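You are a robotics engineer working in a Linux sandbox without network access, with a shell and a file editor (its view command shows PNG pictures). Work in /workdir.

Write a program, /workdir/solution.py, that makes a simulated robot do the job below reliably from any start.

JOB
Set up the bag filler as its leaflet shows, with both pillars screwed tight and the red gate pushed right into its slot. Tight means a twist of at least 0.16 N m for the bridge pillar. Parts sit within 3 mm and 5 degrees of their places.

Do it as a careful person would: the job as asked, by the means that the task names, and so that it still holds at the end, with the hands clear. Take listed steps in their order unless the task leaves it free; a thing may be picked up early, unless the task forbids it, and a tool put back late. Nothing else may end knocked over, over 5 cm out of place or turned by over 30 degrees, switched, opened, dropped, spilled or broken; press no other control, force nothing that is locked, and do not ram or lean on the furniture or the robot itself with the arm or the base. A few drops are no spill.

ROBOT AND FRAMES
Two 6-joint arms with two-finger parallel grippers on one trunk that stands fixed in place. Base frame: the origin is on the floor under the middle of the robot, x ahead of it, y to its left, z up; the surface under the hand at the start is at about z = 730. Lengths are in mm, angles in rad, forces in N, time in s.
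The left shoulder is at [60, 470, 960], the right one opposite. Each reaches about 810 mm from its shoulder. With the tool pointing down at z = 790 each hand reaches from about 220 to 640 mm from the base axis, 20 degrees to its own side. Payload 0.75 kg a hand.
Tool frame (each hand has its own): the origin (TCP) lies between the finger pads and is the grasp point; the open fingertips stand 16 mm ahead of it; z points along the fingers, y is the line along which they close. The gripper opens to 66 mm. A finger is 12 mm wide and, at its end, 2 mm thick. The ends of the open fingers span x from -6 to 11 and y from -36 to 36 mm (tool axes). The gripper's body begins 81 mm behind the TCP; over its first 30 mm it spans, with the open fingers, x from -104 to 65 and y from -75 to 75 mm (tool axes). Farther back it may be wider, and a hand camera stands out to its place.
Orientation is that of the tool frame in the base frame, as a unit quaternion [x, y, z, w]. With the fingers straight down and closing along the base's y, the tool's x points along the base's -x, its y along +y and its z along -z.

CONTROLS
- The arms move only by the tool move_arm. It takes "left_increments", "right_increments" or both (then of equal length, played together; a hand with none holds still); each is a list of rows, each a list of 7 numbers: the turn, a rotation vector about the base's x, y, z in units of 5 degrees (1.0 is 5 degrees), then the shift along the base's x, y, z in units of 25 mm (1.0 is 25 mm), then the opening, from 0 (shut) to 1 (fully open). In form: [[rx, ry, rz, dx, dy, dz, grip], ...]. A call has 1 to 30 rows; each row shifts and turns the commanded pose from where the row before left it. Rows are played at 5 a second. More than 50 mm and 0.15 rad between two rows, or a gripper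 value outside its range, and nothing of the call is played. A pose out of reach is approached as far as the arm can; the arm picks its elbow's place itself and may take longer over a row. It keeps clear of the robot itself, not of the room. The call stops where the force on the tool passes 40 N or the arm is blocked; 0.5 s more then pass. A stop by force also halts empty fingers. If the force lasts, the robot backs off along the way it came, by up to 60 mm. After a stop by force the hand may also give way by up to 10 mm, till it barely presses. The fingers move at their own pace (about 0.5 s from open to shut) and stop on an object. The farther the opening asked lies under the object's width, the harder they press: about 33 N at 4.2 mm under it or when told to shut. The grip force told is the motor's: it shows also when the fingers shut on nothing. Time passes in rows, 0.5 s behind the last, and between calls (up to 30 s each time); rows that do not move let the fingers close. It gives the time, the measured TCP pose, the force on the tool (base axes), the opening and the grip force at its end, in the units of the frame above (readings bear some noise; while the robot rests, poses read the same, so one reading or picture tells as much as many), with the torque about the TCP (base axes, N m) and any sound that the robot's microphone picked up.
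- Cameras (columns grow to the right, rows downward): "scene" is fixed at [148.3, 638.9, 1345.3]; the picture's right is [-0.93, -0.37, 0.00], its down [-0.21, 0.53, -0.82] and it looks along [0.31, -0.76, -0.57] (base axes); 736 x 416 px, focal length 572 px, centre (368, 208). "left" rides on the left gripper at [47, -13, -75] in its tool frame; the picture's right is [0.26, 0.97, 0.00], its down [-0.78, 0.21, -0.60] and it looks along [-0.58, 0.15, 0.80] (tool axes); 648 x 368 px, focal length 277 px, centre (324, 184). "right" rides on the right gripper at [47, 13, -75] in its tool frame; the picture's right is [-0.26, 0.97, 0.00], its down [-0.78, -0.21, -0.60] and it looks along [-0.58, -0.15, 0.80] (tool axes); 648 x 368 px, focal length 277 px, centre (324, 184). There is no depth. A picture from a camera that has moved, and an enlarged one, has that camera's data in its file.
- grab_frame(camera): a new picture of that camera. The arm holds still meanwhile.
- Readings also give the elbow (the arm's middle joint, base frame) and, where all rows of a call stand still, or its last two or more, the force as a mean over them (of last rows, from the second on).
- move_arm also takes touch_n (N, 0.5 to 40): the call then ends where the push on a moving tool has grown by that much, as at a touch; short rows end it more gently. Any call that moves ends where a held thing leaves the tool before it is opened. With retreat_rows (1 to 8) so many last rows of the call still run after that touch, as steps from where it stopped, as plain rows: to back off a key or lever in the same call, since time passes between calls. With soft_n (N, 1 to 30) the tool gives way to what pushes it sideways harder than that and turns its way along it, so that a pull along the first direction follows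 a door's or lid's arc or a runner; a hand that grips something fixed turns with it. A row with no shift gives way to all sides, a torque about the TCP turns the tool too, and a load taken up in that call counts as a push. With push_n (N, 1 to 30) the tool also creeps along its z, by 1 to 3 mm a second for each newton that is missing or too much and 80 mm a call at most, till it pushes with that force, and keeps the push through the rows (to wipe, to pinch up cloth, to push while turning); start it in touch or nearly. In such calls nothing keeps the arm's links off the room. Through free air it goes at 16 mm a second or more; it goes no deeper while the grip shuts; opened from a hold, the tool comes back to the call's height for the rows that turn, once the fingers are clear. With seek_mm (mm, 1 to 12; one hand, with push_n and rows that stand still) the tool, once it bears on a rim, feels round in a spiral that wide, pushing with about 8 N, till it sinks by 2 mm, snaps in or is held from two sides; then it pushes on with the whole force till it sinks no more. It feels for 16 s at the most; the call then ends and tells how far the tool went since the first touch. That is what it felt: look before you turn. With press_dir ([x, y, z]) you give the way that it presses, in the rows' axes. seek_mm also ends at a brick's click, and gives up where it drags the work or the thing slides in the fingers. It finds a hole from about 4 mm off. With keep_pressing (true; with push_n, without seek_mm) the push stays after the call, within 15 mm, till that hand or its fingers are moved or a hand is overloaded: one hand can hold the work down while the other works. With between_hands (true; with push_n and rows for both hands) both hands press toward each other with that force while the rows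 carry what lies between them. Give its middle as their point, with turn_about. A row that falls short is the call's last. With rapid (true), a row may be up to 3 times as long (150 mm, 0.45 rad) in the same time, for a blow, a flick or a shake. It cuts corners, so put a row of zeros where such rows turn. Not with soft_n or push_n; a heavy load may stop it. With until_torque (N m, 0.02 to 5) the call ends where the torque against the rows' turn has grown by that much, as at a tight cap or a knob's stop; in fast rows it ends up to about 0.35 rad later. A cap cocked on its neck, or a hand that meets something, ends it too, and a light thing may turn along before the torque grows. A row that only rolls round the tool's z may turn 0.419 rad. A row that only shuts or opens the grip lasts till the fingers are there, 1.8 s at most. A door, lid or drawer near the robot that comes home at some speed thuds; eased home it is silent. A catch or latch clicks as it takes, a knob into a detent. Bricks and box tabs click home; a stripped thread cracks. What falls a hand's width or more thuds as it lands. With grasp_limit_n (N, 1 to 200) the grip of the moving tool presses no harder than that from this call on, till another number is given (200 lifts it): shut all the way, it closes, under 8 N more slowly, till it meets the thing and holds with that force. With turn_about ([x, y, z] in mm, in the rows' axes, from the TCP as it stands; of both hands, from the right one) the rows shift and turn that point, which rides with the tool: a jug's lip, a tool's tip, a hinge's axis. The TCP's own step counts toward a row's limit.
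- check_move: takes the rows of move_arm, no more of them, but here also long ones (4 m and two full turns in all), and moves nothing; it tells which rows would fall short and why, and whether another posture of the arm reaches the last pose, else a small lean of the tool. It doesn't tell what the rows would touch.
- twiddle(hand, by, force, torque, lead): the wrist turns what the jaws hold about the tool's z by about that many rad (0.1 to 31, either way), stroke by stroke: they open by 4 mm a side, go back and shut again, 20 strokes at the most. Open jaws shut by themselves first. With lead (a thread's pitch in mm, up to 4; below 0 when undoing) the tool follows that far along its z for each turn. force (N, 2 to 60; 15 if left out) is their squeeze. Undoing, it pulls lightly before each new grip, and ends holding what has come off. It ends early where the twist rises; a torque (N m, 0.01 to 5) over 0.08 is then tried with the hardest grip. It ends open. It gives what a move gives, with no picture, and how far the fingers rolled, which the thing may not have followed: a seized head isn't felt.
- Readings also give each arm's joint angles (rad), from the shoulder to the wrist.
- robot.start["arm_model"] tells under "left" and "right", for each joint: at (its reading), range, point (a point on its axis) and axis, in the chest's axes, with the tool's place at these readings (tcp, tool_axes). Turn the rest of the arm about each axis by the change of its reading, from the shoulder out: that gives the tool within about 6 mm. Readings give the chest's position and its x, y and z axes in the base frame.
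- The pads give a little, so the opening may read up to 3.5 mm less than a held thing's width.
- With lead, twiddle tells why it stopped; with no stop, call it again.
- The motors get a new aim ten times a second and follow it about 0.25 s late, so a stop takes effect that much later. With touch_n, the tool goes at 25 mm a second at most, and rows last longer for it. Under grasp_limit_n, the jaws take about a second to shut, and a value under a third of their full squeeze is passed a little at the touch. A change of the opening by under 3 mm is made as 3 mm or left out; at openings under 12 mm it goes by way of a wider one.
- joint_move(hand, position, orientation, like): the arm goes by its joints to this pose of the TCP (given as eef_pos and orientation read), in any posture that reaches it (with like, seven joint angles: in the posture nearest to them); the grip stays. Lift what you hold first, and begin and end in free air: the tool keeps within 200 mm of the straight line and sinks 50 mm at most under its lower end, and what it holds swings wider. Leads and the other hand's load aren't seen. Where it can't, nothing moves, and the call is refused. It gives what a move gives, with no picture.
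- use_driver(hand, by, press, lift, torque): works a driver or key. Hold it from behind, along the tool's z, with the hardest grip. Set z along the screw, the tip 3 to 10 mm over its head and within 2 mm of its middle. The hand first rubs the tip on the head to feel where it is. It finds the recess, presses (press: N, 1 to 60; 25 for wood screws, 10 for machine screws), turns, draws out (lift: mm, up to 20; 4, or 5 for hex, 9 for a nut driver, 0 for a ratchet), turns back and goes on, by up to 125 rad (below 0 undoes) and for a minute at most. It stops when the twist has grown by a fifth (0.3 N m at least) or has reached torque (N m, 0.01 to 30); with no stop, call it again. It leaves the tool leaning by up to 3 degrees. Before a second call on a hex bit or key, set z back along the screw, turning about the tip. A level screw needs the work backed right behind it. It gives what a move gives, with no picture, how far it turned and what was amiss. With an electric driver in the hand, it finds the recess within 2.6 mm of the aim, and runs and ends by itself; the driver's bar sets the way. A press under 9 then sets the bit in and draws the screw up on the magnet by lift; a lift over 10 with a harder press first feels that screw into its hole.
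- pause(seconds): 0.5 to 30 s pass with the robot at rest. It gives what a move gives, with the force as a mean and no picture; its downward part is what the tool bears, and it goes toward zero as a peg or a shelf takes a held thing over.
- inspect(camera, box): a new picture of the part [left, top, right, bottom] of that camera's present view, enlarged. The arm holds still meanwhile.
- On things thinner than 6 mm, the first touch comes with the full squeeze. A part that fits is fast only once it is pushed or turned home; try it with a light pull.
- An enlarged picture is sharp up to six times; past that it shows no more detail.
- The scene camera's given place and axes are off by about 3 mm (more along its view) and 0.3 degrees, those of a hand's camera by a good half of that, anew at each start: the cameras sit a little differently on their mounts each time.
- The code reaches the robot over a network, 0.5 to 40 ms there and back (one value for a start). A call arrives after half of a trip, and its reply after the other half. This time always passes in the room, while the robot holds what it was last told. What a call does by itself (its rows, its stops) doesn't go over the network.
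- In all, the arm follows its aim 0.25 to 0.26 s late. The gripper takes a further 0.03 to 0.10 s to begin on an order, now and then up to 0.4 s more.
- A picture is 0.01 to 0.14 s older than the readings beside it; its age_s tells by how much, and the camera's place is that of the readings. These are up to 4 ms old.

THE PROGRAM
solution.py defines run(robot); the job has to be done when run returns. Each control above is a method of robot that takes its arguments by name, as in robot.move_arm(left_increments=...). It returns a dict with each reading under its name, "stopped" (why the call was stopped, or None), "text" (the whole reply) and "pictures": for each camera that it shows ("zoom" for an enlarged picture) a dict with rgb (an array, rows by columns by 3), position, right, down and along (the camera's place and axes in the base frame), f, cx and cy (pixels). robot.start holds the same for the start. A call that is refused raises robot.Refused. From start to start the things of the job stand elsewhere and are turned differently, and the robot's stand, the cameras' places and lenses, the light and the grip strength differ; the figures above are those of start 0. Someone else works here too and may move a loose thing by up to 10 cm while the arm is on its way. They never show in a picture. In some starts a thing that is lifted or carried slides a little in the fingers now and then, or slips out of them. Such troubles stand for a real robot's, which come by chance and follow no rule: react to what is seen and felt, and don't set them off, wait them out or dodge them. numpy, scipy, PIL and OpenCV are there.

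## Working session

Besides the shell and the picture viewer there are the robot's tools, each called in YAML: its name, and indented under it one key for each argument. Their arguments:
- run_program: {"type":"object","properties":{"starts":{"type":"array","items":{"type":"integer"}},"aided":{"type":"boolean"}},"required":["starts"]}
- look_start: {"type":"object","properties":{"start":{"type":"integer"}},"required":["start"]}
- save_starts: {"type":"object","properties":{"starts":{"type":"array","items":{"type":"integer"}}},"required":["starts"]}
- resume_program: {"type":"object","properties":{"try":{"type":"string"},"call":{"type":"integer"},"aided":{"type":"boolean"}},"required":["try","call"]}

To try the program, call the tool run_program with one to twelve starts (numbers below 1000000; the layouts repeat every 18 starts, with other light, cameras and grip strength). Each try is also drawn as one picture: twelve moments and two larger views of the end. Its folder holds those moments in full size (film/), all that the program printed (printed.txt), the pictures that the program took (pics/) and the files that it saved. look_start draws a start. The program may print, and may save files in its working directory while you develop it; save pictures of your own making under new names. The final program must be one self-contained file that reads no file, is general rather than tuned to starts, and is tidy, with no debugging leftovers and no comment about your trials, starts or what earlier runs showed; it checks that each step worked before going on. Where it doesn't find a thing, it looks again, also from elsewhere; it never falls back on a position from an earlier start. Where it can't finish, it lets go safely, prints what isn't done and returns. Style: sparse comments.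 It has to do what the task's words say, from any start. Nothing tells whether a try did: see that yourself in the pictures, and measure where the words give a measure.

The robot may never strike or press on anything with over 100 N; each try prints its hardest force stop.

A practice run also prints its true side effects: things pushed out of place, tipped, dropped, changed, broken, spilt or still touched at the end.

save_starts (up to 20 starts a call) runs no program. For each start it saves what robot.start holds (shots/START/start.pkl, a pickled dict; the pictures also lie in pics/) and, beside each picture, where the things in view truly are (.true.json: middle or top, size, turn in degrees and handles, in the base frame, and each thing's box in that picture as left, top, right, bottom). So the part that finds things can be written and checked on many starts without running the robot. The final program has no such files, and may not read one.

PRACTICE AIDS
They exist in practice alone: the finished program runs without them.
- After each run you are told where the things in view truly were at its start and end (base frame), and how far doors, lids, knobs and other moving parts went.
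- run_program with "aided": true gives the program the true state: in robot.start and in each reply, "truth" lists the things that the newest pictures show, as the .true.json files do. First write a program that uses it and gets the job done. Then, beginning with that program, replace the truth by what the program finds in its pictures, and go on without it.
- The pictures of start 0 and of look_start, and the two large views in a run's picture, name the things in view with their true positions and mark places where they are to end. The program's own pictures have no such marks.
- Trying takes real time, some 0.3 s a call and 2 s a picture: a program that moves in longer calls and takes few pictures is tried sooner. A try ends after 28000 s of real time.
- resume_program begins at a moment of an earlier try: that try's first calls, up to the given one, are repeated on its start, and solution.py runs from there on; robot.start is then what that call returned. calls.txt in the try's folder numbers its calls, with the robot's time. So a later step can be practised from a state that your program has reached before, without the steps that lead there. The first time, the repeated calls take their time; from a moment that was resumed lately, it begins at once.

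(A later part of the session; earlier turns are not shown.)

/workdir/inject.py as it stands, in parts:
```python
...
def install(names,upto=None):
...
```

```bash
cd /workdir && cat job.py
```

```text
from plan import *
from contextlib import suppress

BASE_ON_BOARD = pose((60, 0, 0))
HOLDERS = dict(pillar=[(100, 155, 0), (100, 215, 0)], hopper=[(90, -190, 8)], gate=[(-44, 228, 12)])
# Each part's place on the base, how deep it goes into what takes it, and from what height it may be let go.
SEATS = dict(cup=((0, 0, BASE_TOP), 7, 3.5), bridge=((0, 0, 82), 17, 3.5), hopper=((0, 0, 108), 12, 3.5), cover=((0, 0, 171), 7, 3))
NOSE, HANDLE, MOUTH, SLOT_DEPTH = np.array([36.4, 0, 0]), np.array(GRIPS["gate"][0].point), np.array([-23.0, 0, 21]), 41.0
LIP, SPAN = grid((-31, -20, 20.7), (-26, 20, 20.7), 4), grid((-11, -56, 31), (11, 56, 31), 5)
LANDING, DIP, ENTRY = -7.0, .15, (-2, -1.3, -.6, .1, .8, 1.6, 2.6, 4, 5.5, 7, 9, 11, 13, 15)
PITCH, THREAD = 1.25, 5.4
SEATED, TIGHT = .13, .28
OFFSETS = [(0, 0), (0, 0), (.7, 0), (-.7, 0), (0, .7), (0, -.7)]
COARSE, FINE = (14, 9, 6, 4, 2.5), (6, 4, 2.5)
SURVEY = ([(-130, 190), (0, 190), (-110, 60), (-110, -60), (-130, -190), (0, -190)]
          + [(x, y) for y in (-260, -130, 0, 130, 260) for x in (-190, -60, 70)])


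class Job:
    def __init__(self, robot):
        self.robot = robot
        self.arms = [Arm(robot, side) for side in ("left", "right")]
        self.board, self.base, self.cup, self.bridge, self.gate, self.hopper, self.cover, *self.pillars = (
            Thing(name, SHAPES[name]) for name in ("board", "base", "cup", "bridge", "gate", "hopper", "cover", "pillar", "pillar"))
        self.parts = [self.bridge, self.cover, self.gate, self.hopper, self.cup, *self.pillars]
        self.mounted, self.walls, self.stages = {}, [], []
        self.busy, self.blind, self.hold_seen = self.arms[0], 0, False

    @property
    def parked(self):
        return self.arms[self.busy is self.arms[0]]

    def things(self, but=None):
        return [t for t in [self.board, self.base, *self.parts] if t.T is not None and t is not but]

    def obstacles(self, but=None):
        return self.things(but) + self.walls

    def loose(self):
        return [part for part in self.things(self.busy.held) if part in self.parts and part not in self.mounted]

    def lose(self, part, why):
        part.last, part.T = part.T, None
        self.mounted.pop(part, None)
        return Trouble("the %s %s" % (part.name, why))

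    def home(self, arm):
        """Out of the other hand's way, with the camera on the board."""
        return pose((300, arm.sign * 410, 1010), aim(-arm.sign * 1.3, .45))

    def check(self, arm, reply):
        if reply["stopped"]:
            raise Trouble("the %s arm was stopped: %s" % (arm.side, reply["stopped"]))

    def travel(self, arm, goal):
        if self.busy is not arm:
            self.travel(self.busy, self.home(self.busy))
        self.busy = arm
        route, leg = plan_route(arm, goal, self.obstacles(arm.held)), 6 if arm.held else 30
        for k in range(0, len(route), leg):
            qs = route[k:k + leg]
            self.check(arm, arm.run(qs))
            if arm.slipped:
                raise Trouble("the %s slipped" % arm.held.name)
            if np.linalg.norm(gap(arm.told, arm.forward(qs[-1]))[:3]) > 25:
                raise Trouble("the %s arm is held back" % arm.side)
        if arm.calls > 12:
            with suppress(self.robot.Refused):
                arm.sync()

    def wake(self):
        for arm in self.arms:
            arm.go(raised(arm.pose, max(1000 - arm.pose[2, 3], 0)))
            arm.go(self.home(arm), 30)
            arm.sync()

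    # Seeing

    def board_views(self):
        if self.board.T is None:
            pic = Picture(self.robot.start["pictures"]["scene"])
            yield pic, pic.told
        self.travel(self.busy, self.home(self.busy))
        pic = Picture(self.robot.grab_frame(camera="scene")["pictures"]["scene"])
        yield pic, pic.told
        for x, y in ((400, 120), (400, -120), (320, 200), (320, -200), (460, 250), (460, -250)):
            arm = self.arms[int(y < 0)]
            self.travel(arm, in_reach(arm, pose((x, y, 1010), aim(-arm.sign * .4, 0))))
            pic = arm.picture()
            yield pic, arm.pose @ arm.mount

    def find_board(self):
        for pic, told in self.board_views():
            best = .6, None
            for T in likely_places([(pic, told)], self.base, BOARD_TOP, [], 2):
                base = Thing("base", self.base.shape, T)
                fit_thing([(pic, told)], base, [], (8, 8, .1, 1e-3, 1e-3, .08))
                pair = [base, Thing("board", self.board.shape, base.T @ inv(BASE_ON_BOARD))]
                cam, _, share, count = fit_camera([pic], told, pair, pair, (12, 9) + FINE, (15, .04))
                if share > best[0] and count > 150:
                    turn = rot(EZ * gap(told, cam)[5])
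                    at = told[:3, 3] + turn @ (base.T[:3, 3] - cam[:3, 3])
                    best = share, flat(at[0], at[1], BOARD_TOP, yaw_of(turn @ base.T[:3, :3]))
            if best[1] is not None:
                self.move_base(best[1])
                self.board.T, self.blind = best[1] @ inv(BASE_ON_BOARD), 0
                table = Thing("table", [Box(None, (-900, -900, -90), (900, 900, -9))], self.board.T)
                leaflet = Thing("leaflet", [Box(None, (0, -600, -50), (300, 600, 320))], self.board.T @ pose((168, 0, 0), rot(EY * .42)))
                self.walls = [table, leaflet]
                return
        raise Trouble("the board was not found")

    def move_base(self, T):
        self.base.T = T
        for part, seat in self.mounted.items():
            part.T = T @ seat

    def look(self, arm, shaken=False):
        """Takes a picture, and learns from it where the hand, its load and the base are."""
        pic = arm.picture()
        if arm.held:
            arm.held.T = arm.pose @ arm.hold
            if arm.slipped or arm.held is not self.gate or self.gate_depth() < 27:
                self.see_hold(arm, pic)
        things, guess = self.things(), arm.pose @ arm.mount
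        anchors = [self.board] if shaken else [self.board, self.base, *self.mounted]
        for wide in (len(arm.sights) < 2, True):
            cam = slide_to_fit(pic, guess, anchors, things, 40 if not arm.sights else 16) if wide else guess
            cam, H, share, count = fit_camera([pic], cam, anchors, things, COARSE if wide else FINE,
                                              (15, .05) if wide else (4, .015), guess)
            if share > .55 and count > 20:
                true, M = cam @ inv(arm.mount), np.eye(6)
                M[:3, 3:] = np.cross(np.eye(3), cam[:3, 3] - true[:3, 3]).T
                arm.learn(true, M.T @ H @ M)
                self.blind = 0
                break
        else:
            self.blind += share < .4 and count > 60 * share
        if self.blind > 2:
            raise Trouble("the board is not where it was")
        view = pic, arm.pose @ arm.mount
        if arm.held:
            arm.held.T = arm.pose @ arm.hold
        self.follow_base(view, shaken)
        return view

    def follow_base(self, view, shaken):
        """The base slides easily. A large shift has to fit clearly better than a small one."""
        before = best = self.base.T
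        riders, needed, enough = [part for part in self.mounted if part not in self.pillars], .55, 30
        for mm in (.5, 4, 9):
            share, count = fit_thing([view], self.base, self.things(), (mm, mm, 1e-3, 1e-6, 1e-6, mm / 100), riders=riders)
            if share > needed and count >= enough:
                best = self.base.T
            self.move_base(before)
            needed, enough = max(needed, share + .15, .65 if shaken else .76), 30 if shaken else 65
            if share > .7 or count <= 60 * share:
                break
        self.move_base(best)

    def side_views(self, part):
        """An enlarged view of a part through the parked hand's camera, if that shows it."""
        arm, hand = self.parked, self.busy
        if arm.grip < 1 or not arm.sights or arm.nearness(arm.q, arm.epoch).max() < 2.9:
            arm.set_grip(FULL_OPEN)
            self.look(arm)
        cam = arm.pose @ arm.mount
        at = apply(inv(cam), (part.T[:3, 3] + self.base.T[:3, 3] + EZ * 100) / 2)
        half = np.array([120, 68]) * arm.lens.f / at[2]
        corners = arm.lens.project(at) + [-half, half]
        if (corners < 0).any() or (corners > arm.lens.size).any():
            return []
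        pic = arm.picture(corners.astype(int).ravel().tolist())
        mask_fingers(pic, inv(hand.pose) @ cam, hand.width)
        cam, _, share, count = fit_camera([pic], cam, [self.base, *self.mounted], self.things(), COARSE, (2, .006))
        return [(pic, cam)] * int(share > .5 and count > 40)

    def see_hold(self, arm, pic):
        """Finds how the held part lies in the fingers; it may have slid or swung down between them."""
        if arm.width > EMPTY:
            others = [Thing(t.name, t.shape, inv(arm.pose) @ t.T) for t in self.mounted]
            down, fits, views = -arm.pose[2, :3], [(0, arm.hold)], [(pic, arm.mount)]
            guesses = [(0, 0, 1), (0, 0, 3), (9, 0, 2), (18, 0, 2), (27, 0, 2)] + [(35, 0, 2)] * arm.slipped
            if arm.held is self.gate:
                views += [(side, inv(arm.pose) @ cam) for side, cam in self.side_views(self.gate)]
                guesses[3:] = [(0, swing, 3) for swing in (-.28, .28, .55, .8)]
            skew = .03 if arm.gripped < 10 else .004
            for slid, swing, wide in guesses:
                part = Thing(arm.held.name, arm.held.shape, pose(PAD + down * slid, rot(arm.hold[:3, 1] * swing)) @ pose(-PAD) @ arm.hold)
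                share, count = fit_thing(views, part, others, (2 * wide, .5, 2 * wide, skew, .04 * wide, skew), apply(inv(arm.hold), PAD))
                doubt = 0 if arm.slipped else 15 * bool(slid or swing) + 3 * (wide > 1)
                if not arm.slipped or part.distance(PAD + np.outer((-.5, .5), EY * arm.width)).min() > -4:
                    fits.append((count * (2 - 1 / max(share, .1)) * (count > 27) - doubt, part.T))
            score, hold = max(fits, key=lambda fit: fit[0])
            if score > 0 or not arm.slipped:
                arm.hold, arm.gripped, self.hold_seen = hold, arm.width, score > 0
                arm.held.T = arm.pose @ hold
                return
        part, arm.held = arm.held, None
        part.T = arm.pose @ arm.hold
        raise self.lose(part, "has left the hand")

    def blueness(self, views, P):
        """How blue the pictures are at these points of the bridge, or nan if they don't show them."""
        P, blue = apply(self.bridge.T, P + EZ * .5), []
        for pic, cam in views:
            uv = pic.project(apply(inv(cam), P))
            seen = (uv > 3).all(1) & (uv < pic.size - 4).all(1) & (pic.sample(pic.blocked, uv[None])[0] == 0)
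            for thing in self.things():
                for solid in thing.shape:
                    seen &= ~solid.hides(apply(inv(thing.T), P), apply(inv(thing.T), cam[:3, 3]), -.1)
            rgb = pic.sample(pic.soft, uv[None])[0][seen]
            blue += list(rgb @ TINTS[BLUE] / (rgb.mean(1) + 20))
        return np.median(blue) if len(blue) > 12 else np.nan

    def lip_misplaced(self, views):
        """Whether the bridge's lip is on the other side than it was taken to be."""
        sides = np.array([self.blueness(views, LIP * [side, 1, 1]) for side in (1, -1)])
        here, there = np.nan_to_num(np.clip(sides / np.maximum(self.blueness(views, SPAN), .15), 0, 1), nan=.5)
        return there > here + .25

    def fit_resting(self, views, part, mm, askew=False):
        if askew or tip_of(part.T) > .1:
            spread, about = np.repeat([mm, mm / 55], 3), EZ * LEVELS[part.name] / 2
        else:
            lean = .03 if part is self.bridge else 1e-4
            spread, about = (mm, mm, min(mm, 3), lean, lean, mm / 70), EZ * LEVELS[part.name]
        for again in (False, True):
            found = fit_thing(views, part, self.things(), spread, about)
            if again or part is not self.bridge or not self.lip_misplaced(views):
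                return found
            part.T = part.T @ flat(0, 0, 0, np.pi)

    def guesses(self, views, part):
        """Poses near which a part may be, each with whether it would be askew there, as after a fall."""
        others = self.obstacles(part)
        upright = [self.board.T @ pose(p) for p in HOLDERS.get(part.name, [])] + [part.last] * (part.last is not None)
        if part is self.gate and self.bridge in self.mounted:
            upright += [self.gate_at(depth) for depth in (10, 20, 30, 40)]
        upright += likely_places(views, part, BOARD_TOP, others, 4)
        yield from ((T, False) for T in upright)
        if part.last is not None:
            yield from ((T, True) for T in upright)
            middle = EZ * LEVELS[part.name] / 2
            for T in likely_places(views, part, BOARD_TOP, others, 12, lying=True) if part.name in LYING else []:
                if np.linalg.norm(T[:2, 3] - part.last[:2, 3]) < 260:
                    yield from ((T @ pose(middle, rot(EY * tip)) @ pose(-middle), True) for tip in (0, .33, -.5))

    def spot(self, views, part):
        """Searches the pictures for a part on or by the board."""
        others, best = self.things(), (.55, None)
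        for part.T, askew in self.guesses(views, part):
            if askew and best[0] > .68:
                break
            share, count = self.fit_resting(views, part, 8 if askew else 6, askew)
            if askew and share > .3:
                share, count = self.fit_resting(views, part, 4, askew)
            clear = (clearance(apply(part.T, [EZ * LEVELS[part.name]]), others[1:]) > 5
                     and clearance(part.T[None, :3, 3], self.walls[1:]) > 0)
            if (clear or part is self.gate and self.gate_depth() > 4) and count > 25 + 30 * askew and share - .2 * askew > best[0]:
                best = share - .2 * askew, part.T
        part.T = best[1]

    def survey(self):
        """Looks over the board, from more and more places, till every part is found."""
        missing = [part for part in self.parts if part.T is None]
        places, views = [apply(self.board.T, (x, y, 250)) for x, y in SURVEY], []
        if len(missing) == 1 and missing[0].last is not None:
            places.sort(key=lambda at: np.linalg.norm((at - missing[0].last[:3, 3])[:2]))
        for at in places if missing else []:
            arm = self.arms[int(at[1] < 0)]
            self.travel(arm, in_reach(arm, pose(at, aim(-arm.sign * .25, 0))))
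            if arm.grip < 1 and not arm.held:
                arm.set_grip(FULL_OPEN)
            views.append(self.look(arm))
            if len(views) % 3 == 0 and len(views) > len(missing) / 2:
                for part in missing:
                    self.spot(views, part)
                missing = [part for part in missing if part.T is None]
                if not missing:
                    break
        if missing:
            raise Trouble("not found: " + ", ".join(part.name for part in missing))
< truncated lines 284-419 >
...m, T):
        part = arm.held
        self.put(arm, inv(self.base.T) @ T, 12 * (part.name in ("hopper", "pillar")), 3.5)
        self.release(arm)
        part.T = T
        self.watch(arm, part, 4)

    def set_aside(self, arm):
        """Sets the held part down on the nearest free spot that the hand can get to."""
        part, things = arm.held, self.obstacles(arm.held)
        spots = free_spots(part, self.board, things, lying=part.name in LYING and arm.hold[2, 2] > -.5)
        for spot in sorted(spots, key=lambda T: np.linalg.norm(T[:2, 3] - part.T[:2, 3])):
            T = best_turn(arm, spot, part, self.stages[0].grip, inv(arm.hold), things, 8)[1]
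            if T is not None:
                return self.set_down(arm, T)
        self.set_down(arm, self.stages[0].pick)

    def bring(self, part, seat):
        """Gets a part into a hand that can take it to its seat; gives that arm."""
        if self.busy.held and strain(self.busy, self.stages[0].place @ inv(self.busy.hold)) > strain(
                self.busy, self.stages[0].place @ self.stages[0].tool) + 2:
            self.set_aside(self.busy)
        for last_leg in (False, True):
            if not self.busy.held:
                end, things = self.base.T @ seat, self.obstacles(part)
                direct = last_leg and plan_stage(self.arms, part, part.T, end, things, 24)
                stages = [direct] if direct else plan_move(self.arms, part, end, self.board, things)[1]
                if not stages:
                    break
                self.grasp(part, stages)
                self.lift(self.busy)
            if len(self.stages) == 1:
                return self.busy
            self.set_down(self.busy, self.stages[0].place)
        raise Trouble("no arm can carry the %s to its place" % part.name)

    # The leaflet's steps

    def prepare(self):
        self.find_board()
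        self.survey()

    def mount(self, part, place, depth, enough):
        if not self.sits(part, pose(place)):
            arm = self.bring(part, pose(place))
            seat = flat(*place, yaw_of(inv(self.base.T) @ self.stages[0].place) if part.round else 0)
            self.put(arm, seat, depth, enough)
            self.release(arm)
            self.confirm(arm, part, seat)
        self.mounted[part] = inv(self.base.T) @ part.T

    def gate_depth(self):
        """How far the gate is in the slot, judged by its handle, or -inf if it is elsewhere."""
        x, y, z = apply(inv(self.gate_at(0)) @ self.gate.T, HANDLE) - HANDLE
        return x if self.bridge in self.mounted and abs(y) < 16 and -14 < z < 16 and -12 < x < 50 else -np.inf

    def gate_at(self, depth):
        return self.bridge.T @ pose(MOUTH - NOSE + EX * depth)

    def gate_hand(self, arm, depth, lift=0.0):
        """The hand's pose along the gate's way in. The nose comes down on the lip; the corner away from the arm
        goes in first and is led against its wall, which brings the other corner in line."""
        side = np.interp(depth, (-2, 1.6, 2.6, 6), (3.7, -5, -5, 0)) * arm.sign
        yaw = np.interp(depth, (3.4, 5, 8, 12, 15), (.135, .11, .07, .035, .015)) * arm.sign
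        roll = np.interp(depth, (-2, 1.6, 12), (.012, -.007, 0)) * arm.sign
        dip = np.interp(depth, (LANDING, -5, 2, 8, 15), (DIP, .12, .09, .055, .025))
        gate = self.bridge.T @ pose(MOUTH + [depth, side, lift], rot(EZ * yaw) @ rot(EY * dip) @ rot(EX * roll)) @ pose(-NOSE)
        # The hand keeps its pitch; the gate pivots in the fingers, which holds the nose down.
        return gate @ inv(arm.hold) @ pose(PAD, rot(arm.hold[:3, 1] * (DIP - dip))) @ pose(-PAD)

    def enter_slot(self, arm):
        def above(lift):
            return self.gate_hand(arm, LANDING - lift / 4, lift)

        self.travel(arm, self.gate_hand(arm, -20, 28))
        self.look(arm)
        self.check(arm, arm.go(above(13), 5))
        arm.set_grip(0, grasp_limit_n=17)
        self.look(arm)
        if not self.hold_seen:
            raise Trouble("the gate is not seen in the hand")
        arm.settle(above(13), apply(arm.hold, NOSE), 1.2, .012, 4)
        self.lower(arm, above, 1.2, 0, apply(arm.hold, NOSE), 2)
        depth = LANDING
        for _ in range(8):
            A, B = (self.gate_hand(arm, d) for d in (min(depth, ENTRY[0] - 1.7), min(depth + 1.7, ENTRY[0])))
            self.check(arm, arm.lead(A, B, self.bridge.T, PAD, (0, .5, .6, .4, 0)))
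            depth = max(depth, min(depth + 1.7, ENTRY[0]) - arm.miss(B, PAD)[:3] @ self.bridge.T[:3, 0])
            if depth > ENTRY[0] - .3:
                break
        for a, b in zip(ENTRY, ENTRY[1:]):
            steer = 0, .35 * (a > 5), .6, .3, 0
            self.check(arm, arm.lead(self.gate_hand(arm, a), self.gate_hand(arm, b), self.bridge.T, PAD, steer))
        self.look(self.parked, shaken=True)
        self.look(arm)
        astray = np.abs(apply(inv(self.gate_at(0)) @ self.gate.T, NOSE)[1:]).max() > 7
        if self.gate_depth() < 7 or astray and self.hold_seen:
            self.draw_out(arm)
            raise Trouble("the gate does not go into its slot")

    def draw_out(self, arm):
        depth = max(self.gate_depth(), 0)
        for _ in range(int(depth / 3) + 12):
            if depth < -13:
                break
            miss = arm.miss(self.gate_at(depth) @ inv(arm.hold), PAD)
            back = pose(-self.bridge.T[:3, 0] * 4 + EZ * np.clip(miss[2] + 2, -2, 2)) @ arm.pose
            self.check(arm, arm.step(arm.joints_for(back) - arm.q, learn=False))
            depth -= arm.miss(self.gate_at(depth) @ inv(arm.hold), PAD)[:3] @ self.bridge.T[:3, 0]
        self.gate.T = arm.pose @ arm.hold

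    def push_gate(self, arm):
        """Pushes the gate in till it stops. Where it binds, the hand eases off and lines up again, a little higher or lower."""
        def at(depth):
            return raised(self.gate_at(depth), rise) @ inv(arm.hold)

        def reached():
            self.gate.T = arm.pose @ arm.hold
            return apply(inv(self.gate_at(0)) @ self.gate.T, HANDLE)[0] - HANDLE[0]

        for rise in (0, -1, .7, -2):
            lag = 0.0
            for k in range(28):
                depth = reached()
                if lag > 4.5 or depth > SLOT_DEPTH + 1.5:
                    break
                miss = arm.miss(at(depth), PAD)
                step = 0 if k < 3 and (rise or abs(miss[1]) > 3.5) else 2.5
                may_rise = rise and k < 3 and miss[2] > 1.5
                self.check(arm, arm.lead(at(depth), at(depth + step), self.bridge.T, PAD, (0, .5, .6, .5, .3), may_rise))
                lag = max(.8 * lag + step - (reached() - depth), 0)
            arm.relax()
            self.look(self.parked, shaken=True)
            self.look(arm)
            if reached() > SLOT_DEPTH - 1.7:
                break

    def slide_gate(self):
        seat = self.mounted[self.bridge] @ pose(MOUTH - NOSE + EX * SLOT_DEPTH)
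        if not self.sits(self.gate, seat):
            if self.gate_depth() > 3 and not self.busy.held:
                stage = plan_stage(self.arms, self.gate, self.gate.T, self.base.T @ seat, self.obstacles(self.gate), 24)
                if not stage:
                    raise Trouble("no arm reaches the gate")
                self.grasp(self.gate, [stage])
            else:
                self.enter_slot(self.bring(self.gate, seat @ pose(HANDLE, rot(EY * DIP * 1.3)) @ pose(-HANDLE)))
            arm = self.busy
            self.push_gate(arm)
            self.release(arm)
            self.confirm(arm, self.gate, seat)
        self.mounted[self.gate] = inv(self.base.T) @ self.gate.T

    def set_pillar(self, y):
        place = 0, y, BASE_TOP + THREAD
        on_stud = [p for p in self.pillars if p in self.mounted and abs(self.mounted[p][1, 3] - y) < 9]
        if not on_stud:
            at_hand = [p for p in self.pillars if p is self.busy.held or self.sits(p, pose(place))]
            askew = [p for p in self.pillars if tip_of(p.T) > .1]
            on_stud = at_hand or askew or sorted((p for p in self.pillars if p not in self.mounted), key=lambda p: plan_move(
                self.arms, p, self.base.T @ pose(place), self.board, self.obstacles(p))[0])
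            self.mount(on_stud[0], place, STUD_TOP - BASE_TOP - THREAD, 2)
        self.screw(on_stud[0], pose((0, y, BASE_TOP)))

    def screw(self, pillar, stud):
        arm, tool, heading, sweep = plan_strokes(self.arms, self.base.T @ stud, self.obstacles(pillar))

        def hand(turned, press=0.0):
            return self.base.T @ stud @ flat(0, 0, self.mounted[pillar][2, 3] - BASE_TOP - press, heading - turned) @ tool

        def swing(a, b, press=0.0):
            angles = np.linspace(a, b, int(abs(b - a) / .11) + 2)[1:]
            qs = [arm.joints_for(hand(angle, press)) for angle in angles]
            self.check(arm, arm.play(arm.trace(qs, arm.joints_for(hand(a, press)) if press else None)))

        self.travel(arm, raised(hand(sweep), LIFT))
        arm.set_grip(40)
        self.look(arm)
        arm.settle(raised(hand(sweep), LIFT), PAD, 2, .02, 8)
        self.check(arm, arm.go(hand(sweep), 8))
        self.look(arm)
        swing(sweep, sweep / 2)
        self.look(arm)
        turned, wanted, whole_thread = 0.0, TIGHT, THREAD / PITCH * 2 * np.pi
        while True:
            swing(sweep if turned else sweep / 2, 0)
            height = self.pillar_height(arm, pillar, stud)
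            arm.settle(hand(0), PAD, 1, .02, 5)
            if height < .3 or turned > whole_thread:
                twist = self.tighten(arm, hand, wanted, min(sweep, .75))
                if twist >= wanted:
                    break
                wanted = max(wanted - .02 * (twist > SEATED), TIGHT - .06)
                arm.go(hand(0))
                arm.settle(hand(0), PAD, 1, .02, 5)
            if turned > 1.7 * whole_thread:
                raise Trouble("the pillar does not come tight")
            # A light grip slips on a seated pillar instead of dragging the base round.
            arm.set_grip(0, grasp_limit_n=12)
            if arm.width < 18:
                raise self.lose(pillar, "is no longer on its stud")
            swing(0, sweep, 3)
            arm.relax()
            arm.set_grip(40)
            turned += sweep
        self.check(arm, arm.go(raised(arm.pose, LIFT - 5), 8))
        if self.pillar_height(arm, pillar, stud) > 1.5:
            raise Trouble("the pillar is not screwed right down")
        self.mounted[pillar] = stud

    def pillar_height(self, arm, pillar, stud):
        """How far a pillar still stands over the base."""
        view, height = self.look(arm, shaken=True), self.mounted[pillar][2, 3] - BASE_TOP
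        seen = Thing("pillar", pillar.shape, self.base.T @ stud @ pose(EZ * height))
        share, _ = fit_thing([view], seen, self.things(pillar), (.5, .5, 2, .005, .005, .005), (0, 0, 60))
        if share > .5:
            height = float(np.clip(seen.T[2, 3] - BOARD_TOP - BASE_TOP, 0, THREAD + 1))
        self.mounted[pillar] = stud @ pose(EZ * height)
        return height

    def twist(self, arm):
        return -arm.moment @ arm.pose[:3, 2]

    def tighten(self, arm, hand, wanted, most):
        """Turns on in small steps with the full grip; gives the twist that the pillar stood."""
        arm.set_grip(0, grasp_limit_n=200)
        twists, best, turned, last = [0.0], 0.0, 0.0, arm.joints_for(hand(0))
        while best < wanted and turned < most:
            turned += .045 if len(twists) > 1 and twists[-1] < SEATED else .015
            q = arm.joints_for(hand(turned, min(len(twists), 3)))
            self.check(arm, arm.step(q - last, learn=False))
            twists.append(self.twist(arm))
            best, last = max(best, np.mean(twists[-2:])), q
        arm.relax()
        arm.set_grip(40)
        return best

    # Getting over troubles

    def back_off(self, arm):
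        """Takes the hand, with what it still holds, out of whatever it is in."""
        arm.relax()
        if arm.held and arm.width > EMPTY:
            arm.held.T = arm.pose @ arm.hold
            if arm.held is self.gate and -6 < self.gate_depth() < 14:
                self.draw_out(arm)
            if arm.held is self.gate and self.gate_depth() > 4:
                return self.release(arm)
        elif arm.grip == 0:
            arm.set_grip(arm.width + 16)
            if arm.held:
                part, arm.held = arm.held, None
                part.T = arm.pose @ arm.hold
                self.lose(part, "has left the hand")
        arm.go(in_reach(arm, raised(arm.pose, np.clip(1020 - arm.pose[2, 3], 0, LIFT - 10))), 7)

    def recover(self, afresh):
        arm = self.busy
        self.back_off(arm)
        if self.board.T is None:
            return
        if self.blind > 1:
            for part in self.loose():
                part.T = None
            self.find_board()
        if arm.held:
            self.look(arm, shaken=True)
            if afresh:
                self.set_aside(arm)
        self.survey()

    def attempt(self, step, *args, tries=9):
        for k in range(tries):
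            try:
                if k:
                    self.recover(afresh=k % 2 == 0)
                return step(*args)
            except (Trouble, self.robot.Refused) as trouble:
                last = trouble
        raise Trouble(last)

    def finish(self):
        if self.busy.held:
            self.set_aside(self.busy)
        self.travel(self.busy, self.home(self.busy))

    def let_go(self, arm):
        """Lowers what is still held till it rests on something, and opens."""
        if arm.held:
            here = arm.pose
            self.lower(arm, lambda height: raised(here, BOARD_TOP + height - here[2, 3]), 10, np.inf, PAD)
            self.release(arm)

    def give_up(self):
        for action in (lambda: self.back_off(self.busy), self.finish, self.finish, lambda: self.let_go(self.busy), self.finish):
            with suppress(Exception):
                action()

    def steps(self):
        return [("finding the parts", self.prepare),
                ("the right pillar", self.set_pillar, -STUD_Y),
                ("the left pillar", self.set_pillar, STUD_Y),
                ("the cup", self.mount, self.cup, *SEATS["cup"]),
                ("the bridge", self.mount, self.bridge, *SEATS["bridge"]),
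                ("the gate", self.slide_gate),
                ("the hopper", self.mount, self.hopper, *SEATS["hopper"]),
                ("the cover", self.mount, self.cover, *SEATS["cover"]),
                ("clearing the hands", self.finish)]


def run(robot):
    job = Job(robot)
    steps = job.steps()
    try:
        job.attempt(job.wake)
        while steps:
            job.attempt(*steps[0][1:])
            steps.pop(0)
        print("The bag filler is set up.")
    except Exception as trouble:
        print("Not done: %s (%s)." % (", ".join(step[0] for step in steps[:-1] or steps), trouble))
        job.give_up()
```

```bash
cd /workdir && sed -n 282,422p job.py
```

```text
        if missing:
            raise Trouble("not found: " + ", ".join(part.name for part in missing))

    def watch(self, arm, part, mm):
        """Looks at a standing part again and takes in where it is now."""
        view, before = self.look(arm), part.T
        share, count = self.fit_resting([view], part, mm)
        if share < .5 or count < 15:
            part.T = before
            raise self.lose(part, "is no longer where it was")
        moved = gap(part.T, before)
        if np.linalg.norm(moved[:3]) > 9 or np.linalg.norm(moved[3:]) > .15:
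            raise Trouble("the %s has moved" % part.name)
        return view

    def notice_moves(self, view):
        for part in self.loose():
            if len(outline(*view, part, self.things())["uv"]) > 30:
                seen = Thing(part.name, part.shape, part.T)
                share, _ = fit_thing([view], seen, self.things(part), (3, 3, 1, .01, .01, .03))
                if share < .3:
                    raise self.lose(part, "is no longer where it was")

    def sits(self, part, seat):
        at = inv(self.base.T @ seat) @ part.T
        turn = np.arccos(min(at[2, 2], 1)) if part.round else np.linalg.norm(rotvec(at[:3, :3]))
        return np.linalg.norm(at[:3, 3]) < 2.5 and turn < .07

    def confirm(self, arm, part, seat):
        """Checks by eye that a part sits at its place."""
        view, best = self.look(arm), (.5, part.T, False)
        for start, mm in ((self.base.T @ seat, 2), (part.T, 2), (part.T, 6)):
            part.T = start
            share, count = fit_thing([view], part, self.things(), np.repeat([mm, mm / 100], 3), (0, 0, LEVELS[part.name]))
            if share > best[0] and count > 15:
                best = share + .05, part.T, True
        _, part.T, seen = best
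        if not seen:
            raise self.lose(part, "is not seen at its place")
        if not self.sits(part, seat):
            raise Trouble("the %s does not sit at its place" % part.name)

    # Carrying

    def vantage(self, arm, T, back=110):
        """A free pose behind T from which the hand's camera shows what is at T."""
        for up in range(0, 200, 20):
            goal = in_reach(arm, raised(T @ pose(-EZ * back), up))
            if clearance(apply(goal, hand_points(66)), self.obstacles()) > 22:
                break
        return goal

    def grasp(self, part, stages):
        def over(height):
            return part.T @ tool @ pose(-EZ * height) if fallen(part.T) else raised(part.T @ tool, height)

        self.stages = stages
        _, arm, grip, tool, part.T, _ = stages[0]
        self.travel(arm, self.vantage(arm, over(0)))
        self.notice_moves(self.watch(arm, part, 6))
        arm.set_grip(grip.opening)
        self.travel(arm, over(LIFT))
        self.watch(arm, part, 3)
        arm.settle(over(LIFT), PAD, 2, .02, 8)
        for height, mm in ((26, 2), (0, 1)):
            self.check(arm, arm.go(over(height), 7))
            self.watch(arm, part, mm)
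        arm.settle(part.T @ tool, PAD, .8, tall=2)
        arm.set_grip(0, grasp_limit_n=200)
        if not max(grip.width - 5, EMPTY) < arm.width < grip.width + 4:
            raise Trouble("the fingers missed the %s" % part.name)
        # The fingers centre the part and turn it square.
        off = gap(inv(arm.pose) @ part.T @ tool @ pose(PAD), pose(PAD)) * [1, 0, 1, 0, 1, 0]
        arm.held, arm.hold, arm.gripped = part, nudge(pose(PAD), off) @ inv(tool @ pose(PAD)), arm.width

    def lift(self, arm):
        """Lifts what has been grasped, and puts it back if it slides in the fingers."""
        part, origin, hold = arm.held, arm.held.T, arm.hold
        self.check(arm, arm.go(raised(arm.pose, LIFT - 8), 6))
        self.look(arm)
        if np.linalg.norm(apply(inv(arm.hold), PAD) - apply(inv(hold), PAD)) > 8:
            risen = part.T[2, 3] - origin[2, 3]
            if risen > 12:
                self.set_down(arm, origin)
            else:
                self.check(arm, arm.go(raised(arm.pose, -risen), 4))
                self.release(arm)
                part.T = origin
            raise Trouble("the %s slid in the fingers" % part.name)

    def lower(self, arm, at, end, free_till, point, step=2.5):
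        """Goes down along at(height) toward end till the hand is held back, steering a point while it is free."""
        reached, lag = -arm.miss(at(0), point)[2], 0.0
        for _ in range(int((reached - end) / step * 1.5) + 4):
            if reached <= end or lag > 4.2:
                break
            dq = arm.joints_for(at(reached - step)) - arm.joints_for(at(reached))
            if reached > free_till:
                dq += .5 * arm.trim(arm.miss(at(reached), point), point)
            self.check(arm, arm.step(dq, learn=False))
            before, reached = reached, -arm.miss(at(0), point)[2]
            lag = .8 * lag + step - (before - reached)
        return reached

    def put(self, arm, seat, depth, enough):
        """Lowers the held part to a pose in the base's frame, of which the last depth is a close fit."""
        def at(height):
            return pose((*offset, height)) @ self.base.T @ seat @ inv(arm.hold)

        def foot():
            return apply(arm.hold, (0, 0, 0))

        offset = 0, 0
        self.travel(arm, at(max(depth + 22, LIFT - 10)))
        self.look(arm)
        for offset in OFFSETS:
            self.check(arm, arm.go(at(depth + 14), 6))
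            arm.settle(at(depth + 14), foot(), 1.5, .012, 5)
            self.lower(arm, at, depth + 8, 0, foot())
            self.look(arm)
            # Pressing down makes the hand slide outward, and a loosely fitting part with it.
            self.lower(arm, at, 1 if arm.held in (self.hopper, self.cover) else -6, depth + .5, foot())
            self.look(arm)
            if -arm.miss(at(0), foot())[2] < enough:
                return
            arm.relax()
        raise Trouble("the %s does not go in" % arm.held.name)

    def release(self, arm):
        arm.relax()
        part, arm.held = arm.held, None
        part.T = arm.pose @ arm.hold
        if part is self.gate and self.gate_depth() > 4:
            part.T = self.gate_at(min(self.gate_depth(), SLOT_DEPTH))
        arm.set_grip(self.stages[0].grip.opening)
        self.check(arm, arm.go(in_reach(arm, raised(arm.pose, LIFT - 5), REACH + 6), 8))

    def set_down(self, arm, T):
        part = arm.held
        self.put(arm, inv(self.base.T) @ T, 12 * (part.name in ("hopper", "pillar")), 3.5)
        self.release(arm)
```

```bash
cd /workdir && diff tmp/job_v9.py job.py; diff tmp/vis_v9.py vis.py; diff tmp/plan_v9.py plan.py
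```

```text
183c183
<             guesses = [(0, 0, 1), (0, 0, 3), (9, 0, 2), (18, 0, 2), (27, 0, 2)]
---
>             guesses = [(0, 0, 1), (0, 0, 3), (9, 0, 2), (18, 0, 2), (27, 0, 2)] + [(35, 0, 2)] * arm.slipped
191,192c191,193
<                 doubt = 20 * (slid < 20) if arm.slipped else 15 * bool(slid or swing) + 3 * (wide > 1)
<                 fits.append((count * (2 - 1 / max(share, .1)) * (count > 27) - doubt, part.T))
---
>                 doubt = 0 if arm.slipped else 15 * bool(slid or swing) + 3 * (wide > 1)
>                 if not arm.slipped or part.distance(PAD + np.outer((-.5, .5), EY * arm.width)).min() > -4:
>                     fits.append((count * (2 - 1 / max(share, .1)) * (count > 27) - doubt, part.T))
221,222c222,227
<     def fit_standing(self, views, part, mm):
<         lean = .03 if part is self.bridge else 1e-4
---
>     def fit_resting(self, views, part, mm, askew=False):
>         if askew or tip_of(part.T) > .1:
>             spread, about = np.repeat([mm, mm / 55], 3), EZ * LEVELS[part.name] / 2
>         else:
>             lean = .03 if part is self.bridge else 1e-4
>             spread, about = (mm, mm, min(mm, 3), lean, lean, mm / 70), EZ * LEVELS[part.name]
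224c229
<             found = fit_thing(views, part, self.things(), (mm, mm, min(mm, 3), lean, lean, mm / 70), (0, 0, LEVELS[part.name]))
---
>             found = fit_thing(views, part, self.things(), spread, about)
228a234,248
>     def guesses(self, views, part):
>         """Poses near which a part may be, each with whether it would be askew there, as after a fall."""
>         others = self.obstacles(part)
>         upright = [self.board.T @ pose(p) for p in HOLDERS.get(part.name, [])] + [part.last] * (part.last is not None)
>         if part is self.gate and self.bridge in self.mounted:
>             upright += [self.gate_at(depth) for depth in (10, 20, 30, 40)]
>         upright += likely_places(views, part, BOARD_TOP, others, 4)
>         yield from ((T, False) for T in upright)
>         if part.last is not None:
>             yield from ((T, True) for T in upright)
>             middle = EZ * LEVELS[part.name] / 2
>             for T in likely_places(views, part, BOARD_TOP, others, 12, lying=True) if part.name in LYING else []:
>                 if np.linalg.norm(T[:2, 3] - part.last[:2, 3]) < 260:
>                     yield from ((T @ pose(middle, rot(EY * tip)) @ pose(-middle), True) for tip in (0, .33, -.5))
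> 
230c250
<         """Searches the pictures for a part that stands somewhere on or by the board."""
---
>         """Searches the pictures for a part on or by the board."""
232,240c252,261
<         guesses = [self.board.T @ pose(p) for p in HOLDERS.get(part.name, [])] + [part.last] * (part.last is not None)
<         if part is self.gate and self.bridge in self.mounted:
<             guesses += [self.gate_at(depth) for depth in (10, 20, 30, 40)]
<         for T in guesses + likely_places(views, part, BOARD_TOP, others, 4):
<             part.T = T
<             share, count = self.fit_standing(views, part, 6)
<             clear = clearance(apply(part.T, [(0, 0, LEVELS[part.name])]), others[1:]) > 5 and clearance(part.T[None, :3, 3], self.walls) > 0
<             if (clear or part is self.gate and self.gate_depth() > 4) and count > 25 and share > best[0]:
<                 best = share, part.T
---
>         for part.T, askew in self.guesses(views, part):
>             if askew and best[0] > .68:
>                 break
>             share, count = self.fit_resting(views, part, 8 if askew else 6, askew)
>             if askew and share > .3:
>                 share, count = self.fit_resting(views, part, 4, askew)
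>             clear = (clearance(apply(part.T, [EZ * LEVELS[part.name]]), others[1:]) > 5
>                      and clearance(part.T[None, :3, 3], self.walls[1:]) > 0)
>             if (clear or part is self.gate and self.gate_depth() > 4) and count > 25 + 30 * askew and share - .2 * askew > best[0]:
>                 best = share - .2 * askew, part.T
251a273,274
>             if arm.grip < 1 and not arm.held:
>                 arm.set_grip(FULL_OPEN)
265c288
<         share, count = self.fit_standing([view], part, mm)
---
>         share, count = self.fit_resting([view], part, mm)
311a335,337
>         def over(height):
>             return part.T @ tool @ pose(-EZ * height) if fallen(part.T) else raised(part.T @ tool, height)
> 
314c340
<         self.travel(arm, self.vantage(arm, part.T @ tool))
---
>         self.travel(arm, self.vantage(arm, over(0)))
317c343
<         self.travel(arm, raised(part.T @ tool, LIFT))
---
>         self.travel(arm, over(LIFT))
319c345
<         arm.settle(raised(part.T @ tool, LIFT), PAD, 2, .02, 8)
---
>         arm.settle(over(LIFT), PAD, 2, .02, 8)
321c347
<             self.check(arm, arm.go(raised(part.T @ tool, height), 7))
---
>             self.check(arm, arm.go(over(height), 7))
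401c427
<         """Stands the held part on the nearest free spot that the hand can get to."""
---
>         """Sets the held part down on the nearest free spot that the hand can get to."""
403c429,430
<         for spot in sorted(free_spots(part, self.board, things), key=lambda T: np.linalg.norm(T[:2, 3] - part.T[:2, 3])):
---
>         spots = free_spots(part, self.board, things, lying=part.name in LYING and arm.hold[2, 2] > -.5)
>         for spot in sorted(spots, key=lambda T: np.linalg.norm(T[:2, 3] - part.T[:2, 3])):
550c577,578
<             on_stud = at_hand or sorted((p for p in self.pillars if p not in self.mounted), key=lambda p: plan_move(
---
>             askew = [p for p in self.pillars if tip_of(p.T) > .1]
>             on_stud = at_hand or askew or sorted((p for p in self.pillars if p not in self.mounted), key=lambda p: plan_move(
431a432,433
> # The same for the parts that topple, and how they lie then.
> LYING = dict(pillar=(14, pose((-48, 0, 12), rot(EY * np.pi / 2))), hopper=(32, pose((-38, 0, 13.3), rot(EY * 1.1))))
434c436,444
< def likely_places(views, thing, floor, others, count, step=2.0):
---
> def tip_of(T):
>     return np.arccos(np.clip(T[2, 2], -1, 1))
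> 
> 
> def fallen(T):
>     return bool(tip_of(T) > .5)
> 
> 
> def likely_places(views, thing, floor, others, count, lying=False, step=2.0):
436c446,447
<     level, colour = LEVELS[thing.name], thing.shape[0].colour
---
>     level, rest = LYING[thing.name] if lying else (LEVELS[thing.name], np.eye(4))
>     colour, disc = thing.shape[0].colour, thing.round and not lying
454,455c465,466
<         if other.T is not None and other.name in LEVELS and other is not thing:
<             at = np.dstack([X, Y, np.full(X.shape, other.T[2, 3] + LEVELS[other.name])])
---
>         if other.T is not None and other is not thing and (other.name in LEVELS or other.name == "leaflet"):
>             at = np.dstack([X, Y, np.full(X.shape, other.T[2, 3] + LEVELS.get(other.name, 60))])
460c471
<     yaws = [0.0] if thing.round else np.radians(np.arange(-90, 90, 7.5))
---
>     yaws = [0.0] if disc else np.radians(np.arange(-90, 270 if lying else 90, 7.5))
463c474
<         d = Thing("", thing.shape, flat(0, 0, 0, yaw)).distance(patch.reshape(-1, 3)).reshape(patch.shape[:2])
---
>         d = Thing("", thing.shape, flat(0, 0, 0, yaw) @ rest).distance(patch.reshape(-1, 3)).reshape(patch.shape[:2])
475c486
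<         places += [flat(X[k], Y[k], floor, yaws[turn[k]] + half) for half in ([0] if thing.round else [0, np.pi])]
---
>         places += [flat(X[k], Y[k], floor, yaws[turn[k]] + half) @ rest for half in ([0] if disc else [0, np.pi])]
7c7
< Grip = namedtuple("Grip", "point heading width opening")
---
> Grip = namedtuple("Grip", "point heading width opening tilts", defaults=[range(0, 43, 6)])
13a14,15
> FALLEN_GRIPS = dict(pillar=[Grip((-4.5, 0, 52), 0, 24, 44, range(42, 139, 12))],
>                     hopper=[Grip((0, 0, 14), 0, 36, 54, range(66, 115, 6))])
89,94c91,97
<     best = Stage(bound, *[None] * 5)
<     for tilt in np.radians(np.arange(0, 43, 6)):
<         lean = (tilt / .42) ** 2
<         for arm in arms:
<             for grip in GRIPS[thing.name]:
<                 tool = tool_on(grip, tilt)
---
>     best, grips, easiest = Stage(bound, *[None] * 5), GRIPS[thing.name], 0
>     if fallen(start):
>         grips, easiest = grips + FALLEN_GRIPS.get(thing.name, []), (tip_of(start) + tip_of(end)) / 2
>     for grip in grips:
>         for tilt in np.radians(grip.tilts):
>             tool, lean = tool_on(grip, tilt), ((tilt - easiest) / .42) ** 2
>             for arm in arms:
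103,104c106,107
< def free_spots(thing, board, things):
<     """Poses in which a part can be set down on the board."""
---
> def free_spots(thing, board, things, lying):
>     """Poses in which a part can be stood on the board, or laid down with its top toward the robot."""
107c110
<     if thing.name == "hopper":
---
>     if thing.name == "hopper" and not lying:
109,111c112,115
<     outline_ = part_points(thing.name)[::3] * [1, 1, 0] + EZ * 19
<     spots = [board.T @ flat(x, y, 0) for x, y in grid((-115, -225), (115, 225), 20)]
<     return [T for T in spots if clearance(apply(T, outline_), things) > 18.5]
---
>     rest, yaws, step = (LYING[thing.name][1], np.radians(range(90, 271, 45)), 40) if lying else (np.eye(4), [0], 20)
>     shadow = apply(rest, part_points(thing.name)[::3]) * [1, 1, 0] + EZ * 19
>     spots = [board.T @ flat(x, y, 0, yaw) for x, y in grid((-115, -225), (115, 225), step) for yaw in yaws]
>     return [T @ rest for T in spots if clearance(apply(T, shadow), things) > 18.5]
119c123,124
<         spots = sorted(free_spots(thing, board, things),
---
>         lying = thing.name in LYING and fallen(thing.T)
>         spots = sorted(free_spots(thing, board, things, lying),
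123c128
<             if len(tried) < 8 and all(np.linalg.norm(spot[:3, 3] - other) > 35 for other in tried):
---
>             if len(tried) < (40 if lying else 8) and all(np.linalg.norm(spot[:3, 3] - other) > 35 for other in tried):
```

```bash
cd /workdir && cat > solution.py <<'E'
import sys; sys.path.insert(0,'/workdir')
from inject import *
install(['hopper'])
run=go
E
cat mon.py | head -80; cat ad.sh
```

```text
"""Development monitor: wraps the job's methods to log what they do."""
import sys,time,traceback,functools
from dev import *
import job as J, vis as V, arm as A, plan as P
from job import *
from geo import draw,savem
def deg(d): return np.r_[d[:3],np.degrees(d[3:])]
LOG=open('mon.txt','w'); S=dict(n=0,depth=0,robot=None)
def log(*a):
    print('%4d'%(S['robot'].n if S['robot'] else 0),' '*S['depth']+' '.join(('%.2f'%x if isinstance(x,(float,np.floating)) else str(x)) for x in a),file=LOG,flush=True)
def wrap(obj,name,after=None,before=None):
    f=getattr(obj,name)
    @functools.wraps(f)
    def g(*a,**k):
        st=before(*a,**k) if before else None
        S['depth']+=1
        try: r=f(*a,**k)
        except Exception as e:
            if not hasattr(e,'told'): e.told=1; log('!!',name,type(e).__name__,e)
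            raise
        finally: S['depth']-=1
        if after: after(st,r,*a,**k)
        return r
    setattr(obj,name,g)
def truth(job,names=None):
    r=job.robot.grab_frame(camera='scene'); tr=r.get('truth')
    if tr is None: return
    tr=tr['things'] if isinstance(tr,dict) else tr
    log('TRUTH',' | '.join('%s %s y%d t%d z%d'%(t['name'].split()[-1],[int(c) for c in t['centre'][:2]],t['yaw']+90,t['tilt'],t['foot_top_z'][0]) for t in tr if (names is None or t['name'].split()[-1] in names) and 'leaflet' not in t['name']))
fits=[]
wrap(J,'fit_camera',lambda st,r,*a,**k: fits.append('cam %.2f/%d'%r[2:]))
wrap(J,'fit_thing',lambda st,r,*a,**k: fits.append('%s %.2f/%d'%(a[1].name,*r)))
def take():
    s=' '.join(fits[-10:]); fits.clear(); return s
def look_b(job,arm,*a,**k): fits.clear(); return arm.pose,arm.hold,job.base.T
def look_a(st,r,job,arm,*a,**k):
    S['n']+=1; cv2.imwrite('o%03d.jpg'%S['n'],draw(r[0],r[1],job.things())[...,::-1])
    pickle.dump(dict(rgb=r[0].rgb.astype(np.uint8),f=r[0].f,centre=r[0].centre,blocked=np.packbits(r[0].blocked),cam=r[1],mount=arm.mount,hold=arm.hold,first=arm.first_hold,held=arm.held and arm.held.name,width=arm.width,things=[(t.name,t.T) for t in job.things()]),open('l%03d.pkl'%S['n'],'wb'))
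    for p,c in S.pop('side',[]): cv2.imwrite('s%03d.jpg'%S['n'],draw(p,c,job.things())[...,::-1])
    if arm.held is job.gate and job.bridge in job.mounted: log('NOSE',nose(job),'true',tnose(job.robot.last.get('truth',[])))
    log('look',S['n'],arm.side[0],arm.pose[:3,3].round(1),'surp',deg(gap(arm.pose,st[0])),'base',deg(gap(job.base.T,st[2]))[[0,1,5]],take(),*(['hold',deg(gap(arm.hold@pose(apply(inv(arm.first_hold),PAD)),arm.first_hold@pose(apply(inv(arm.first_hold),PAD))))] if arm.held else []))
wrap(Job,'look',look_a,look_b)
wrap(Job,'watch',lambda st,r,job,arm,part,*a,**k: log('watch',part.name,part.T[:3,3],'moved',deg(gap(part.T,st)),take()),lambda job,arm,part,*a,**k: part.T)
wrap(Job,'spot',lambda st,r,job,views,part,*a,**k: log('spot',part.name,None if part.T is None else (part.T[:3,3],round(np.degrees(yaw_of(part.T)))),take()))
wrap(Job,'find_board',lambda st,r,job: log('board',job.board.T[:3,3],np.degrees(yaw_of(job.board.T)),take()))
wrap(Arm,'settle',lambda st,r,arm,*a,**k: log('settle',S['robot'].n-st,deg(r)),lambda *a,**k:S['robot'].n)
wrap(Arm,'set_grip',lambda st,r,arm,w,**k: log('grip',w,arm.width,arm.squeeze,'shift',deg(gap(arm.pose,st))),lambda arm,*a,**k:arm.pose)
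def play_a(st,r,arm,*a,**k):
    if r['stopped'] or r.get('sound'): log('** stopped',r['stopped'],'sound',r.get('sound'))
wrap(Arm,'play',play_a)
wrap(Job,'lower',lambda st,r,job,arm,at,a,*c,**k: log('lower',S['robot'].n-st,'to',a,'reached',r,'off',deg(gap(arm.pose,at(r))),'F',arm.force),lambda *a,**k:S['robot'].n)
tws=[]
wrap(Job,'twist',lambda st,r,job,arm: tws.append(r))
wrap(Job,'tighten',lambda st,r,job,arm,*a: (log('TIGHTEN',r,np.array(tws)),tws.clear()))
wrap(Job,'pillar_height',lambda st,r,*a: log('height',r))
def conf_a(st,r,job,arm,part,seat,*a,**k): log('confirm',part.name,deg(gap(part.T,job.base.T@seat)),take()); truth(job,('base',part.name))
wrap(Job,'confirm',conf_a)
def stg(s): return '%s t%d w%d az%d>%d to %s cost %.1f'%(s.arm.side,round(np.degrees(np.arccos(np.clip(-s.tool[2,2],-1,1)))),s.grip.width,np.degrees(yaw_of(s.pick)+s.grip.heading),np.degrees(yaw_of(s.place)+s.grip.heading),s.place[:3,3].round(),s.cost)
def grasp_a(st,r,job,part,stages): job.busy.first_hold=job.busy.hold
wrap(Job,'grasp',grasp_a,lambda job,part,s: log('PICK',part.name,len(s),stg(s[0])))
Arm.first_hold=None
def rec_b(job,afresh): log('RECOVER',afresh); truth(job)
wrap(Job,'recover',None,rec_b)
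wrap(Job,'notice_moves',lambda st,r,*a: log('others',take()))
def side_a(st,r,job,part): S['side']=r; fits.append('SIDE%d'%len(r))
wrap(Job,'side_views',side_a)
def tnose(tr):
    g=[t for t in tr if 'gate' in t['name']]; b=[t for t in tr if t['name']=='filler base']
    if not g or not b: return None
    g=g[0]; b=b[0]
    G=pose(g['centre'],rot(EZ*np.radians(g['yaw']+90))@rot(EY*np.radians(g['tilt'])))@pose((.5,0,-12))
    return np.r_[apply(inv(flat(*b['centre'][:2],821,np.radians(b['yaw']+90)))@G,NOSE)-MOUTH,g['tilt'],g['yaw']-b['yaw']].round(1)
def nose(job):
    G=inv(job.bridge.T)@job.gate.T; return np.r_[apply(G,NOSE)-MOUTH,np.degrees(rotvec(G[:3,:3]))].round(1)
wrap(Job,'lip_misplaced',lambda st,r,*a: r and log('** lip flipped'))
def carry_on(robot,folder,n):
    try:
        job=restore(robot,folder,n)
        for step in job.steps()[len(job.mounted)+1:]: job.attempt(*step[1:])
        print('all done')
#!/bin/bash
# after the drop: ad.sh run [lines]
for d in /workdir/runs/$1*; do echo "== $(basename $d)"; awk '/DROPPED/{f=1} f' $d/mon.txt | grep -E 'spot|PICK|!!|TRUTH|confirm' | grep -v injected | sed 's/  */ /g' | python3 -c "
import sys,re
last=''
for l in sys.stdin:
    l=l.strip()
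    if 'TRUTH' in l: l=l.split()[0]+' TRUTH '+' ; '.join(x.strip() for x in l.split('TRUTH')[1].split('|') if '${3:-pillar}' in x)
    if 'spot' in l: l=re.sub(r'(\)\)?|None) (pillar|hopper|gate|cup|cover|bridge) .*',r'\1',l).replace('array','')
    k=l.split(' ',1)[1]
    if k!=last: print(l[:120])
    last=k" | head -${2:-6}; done
```

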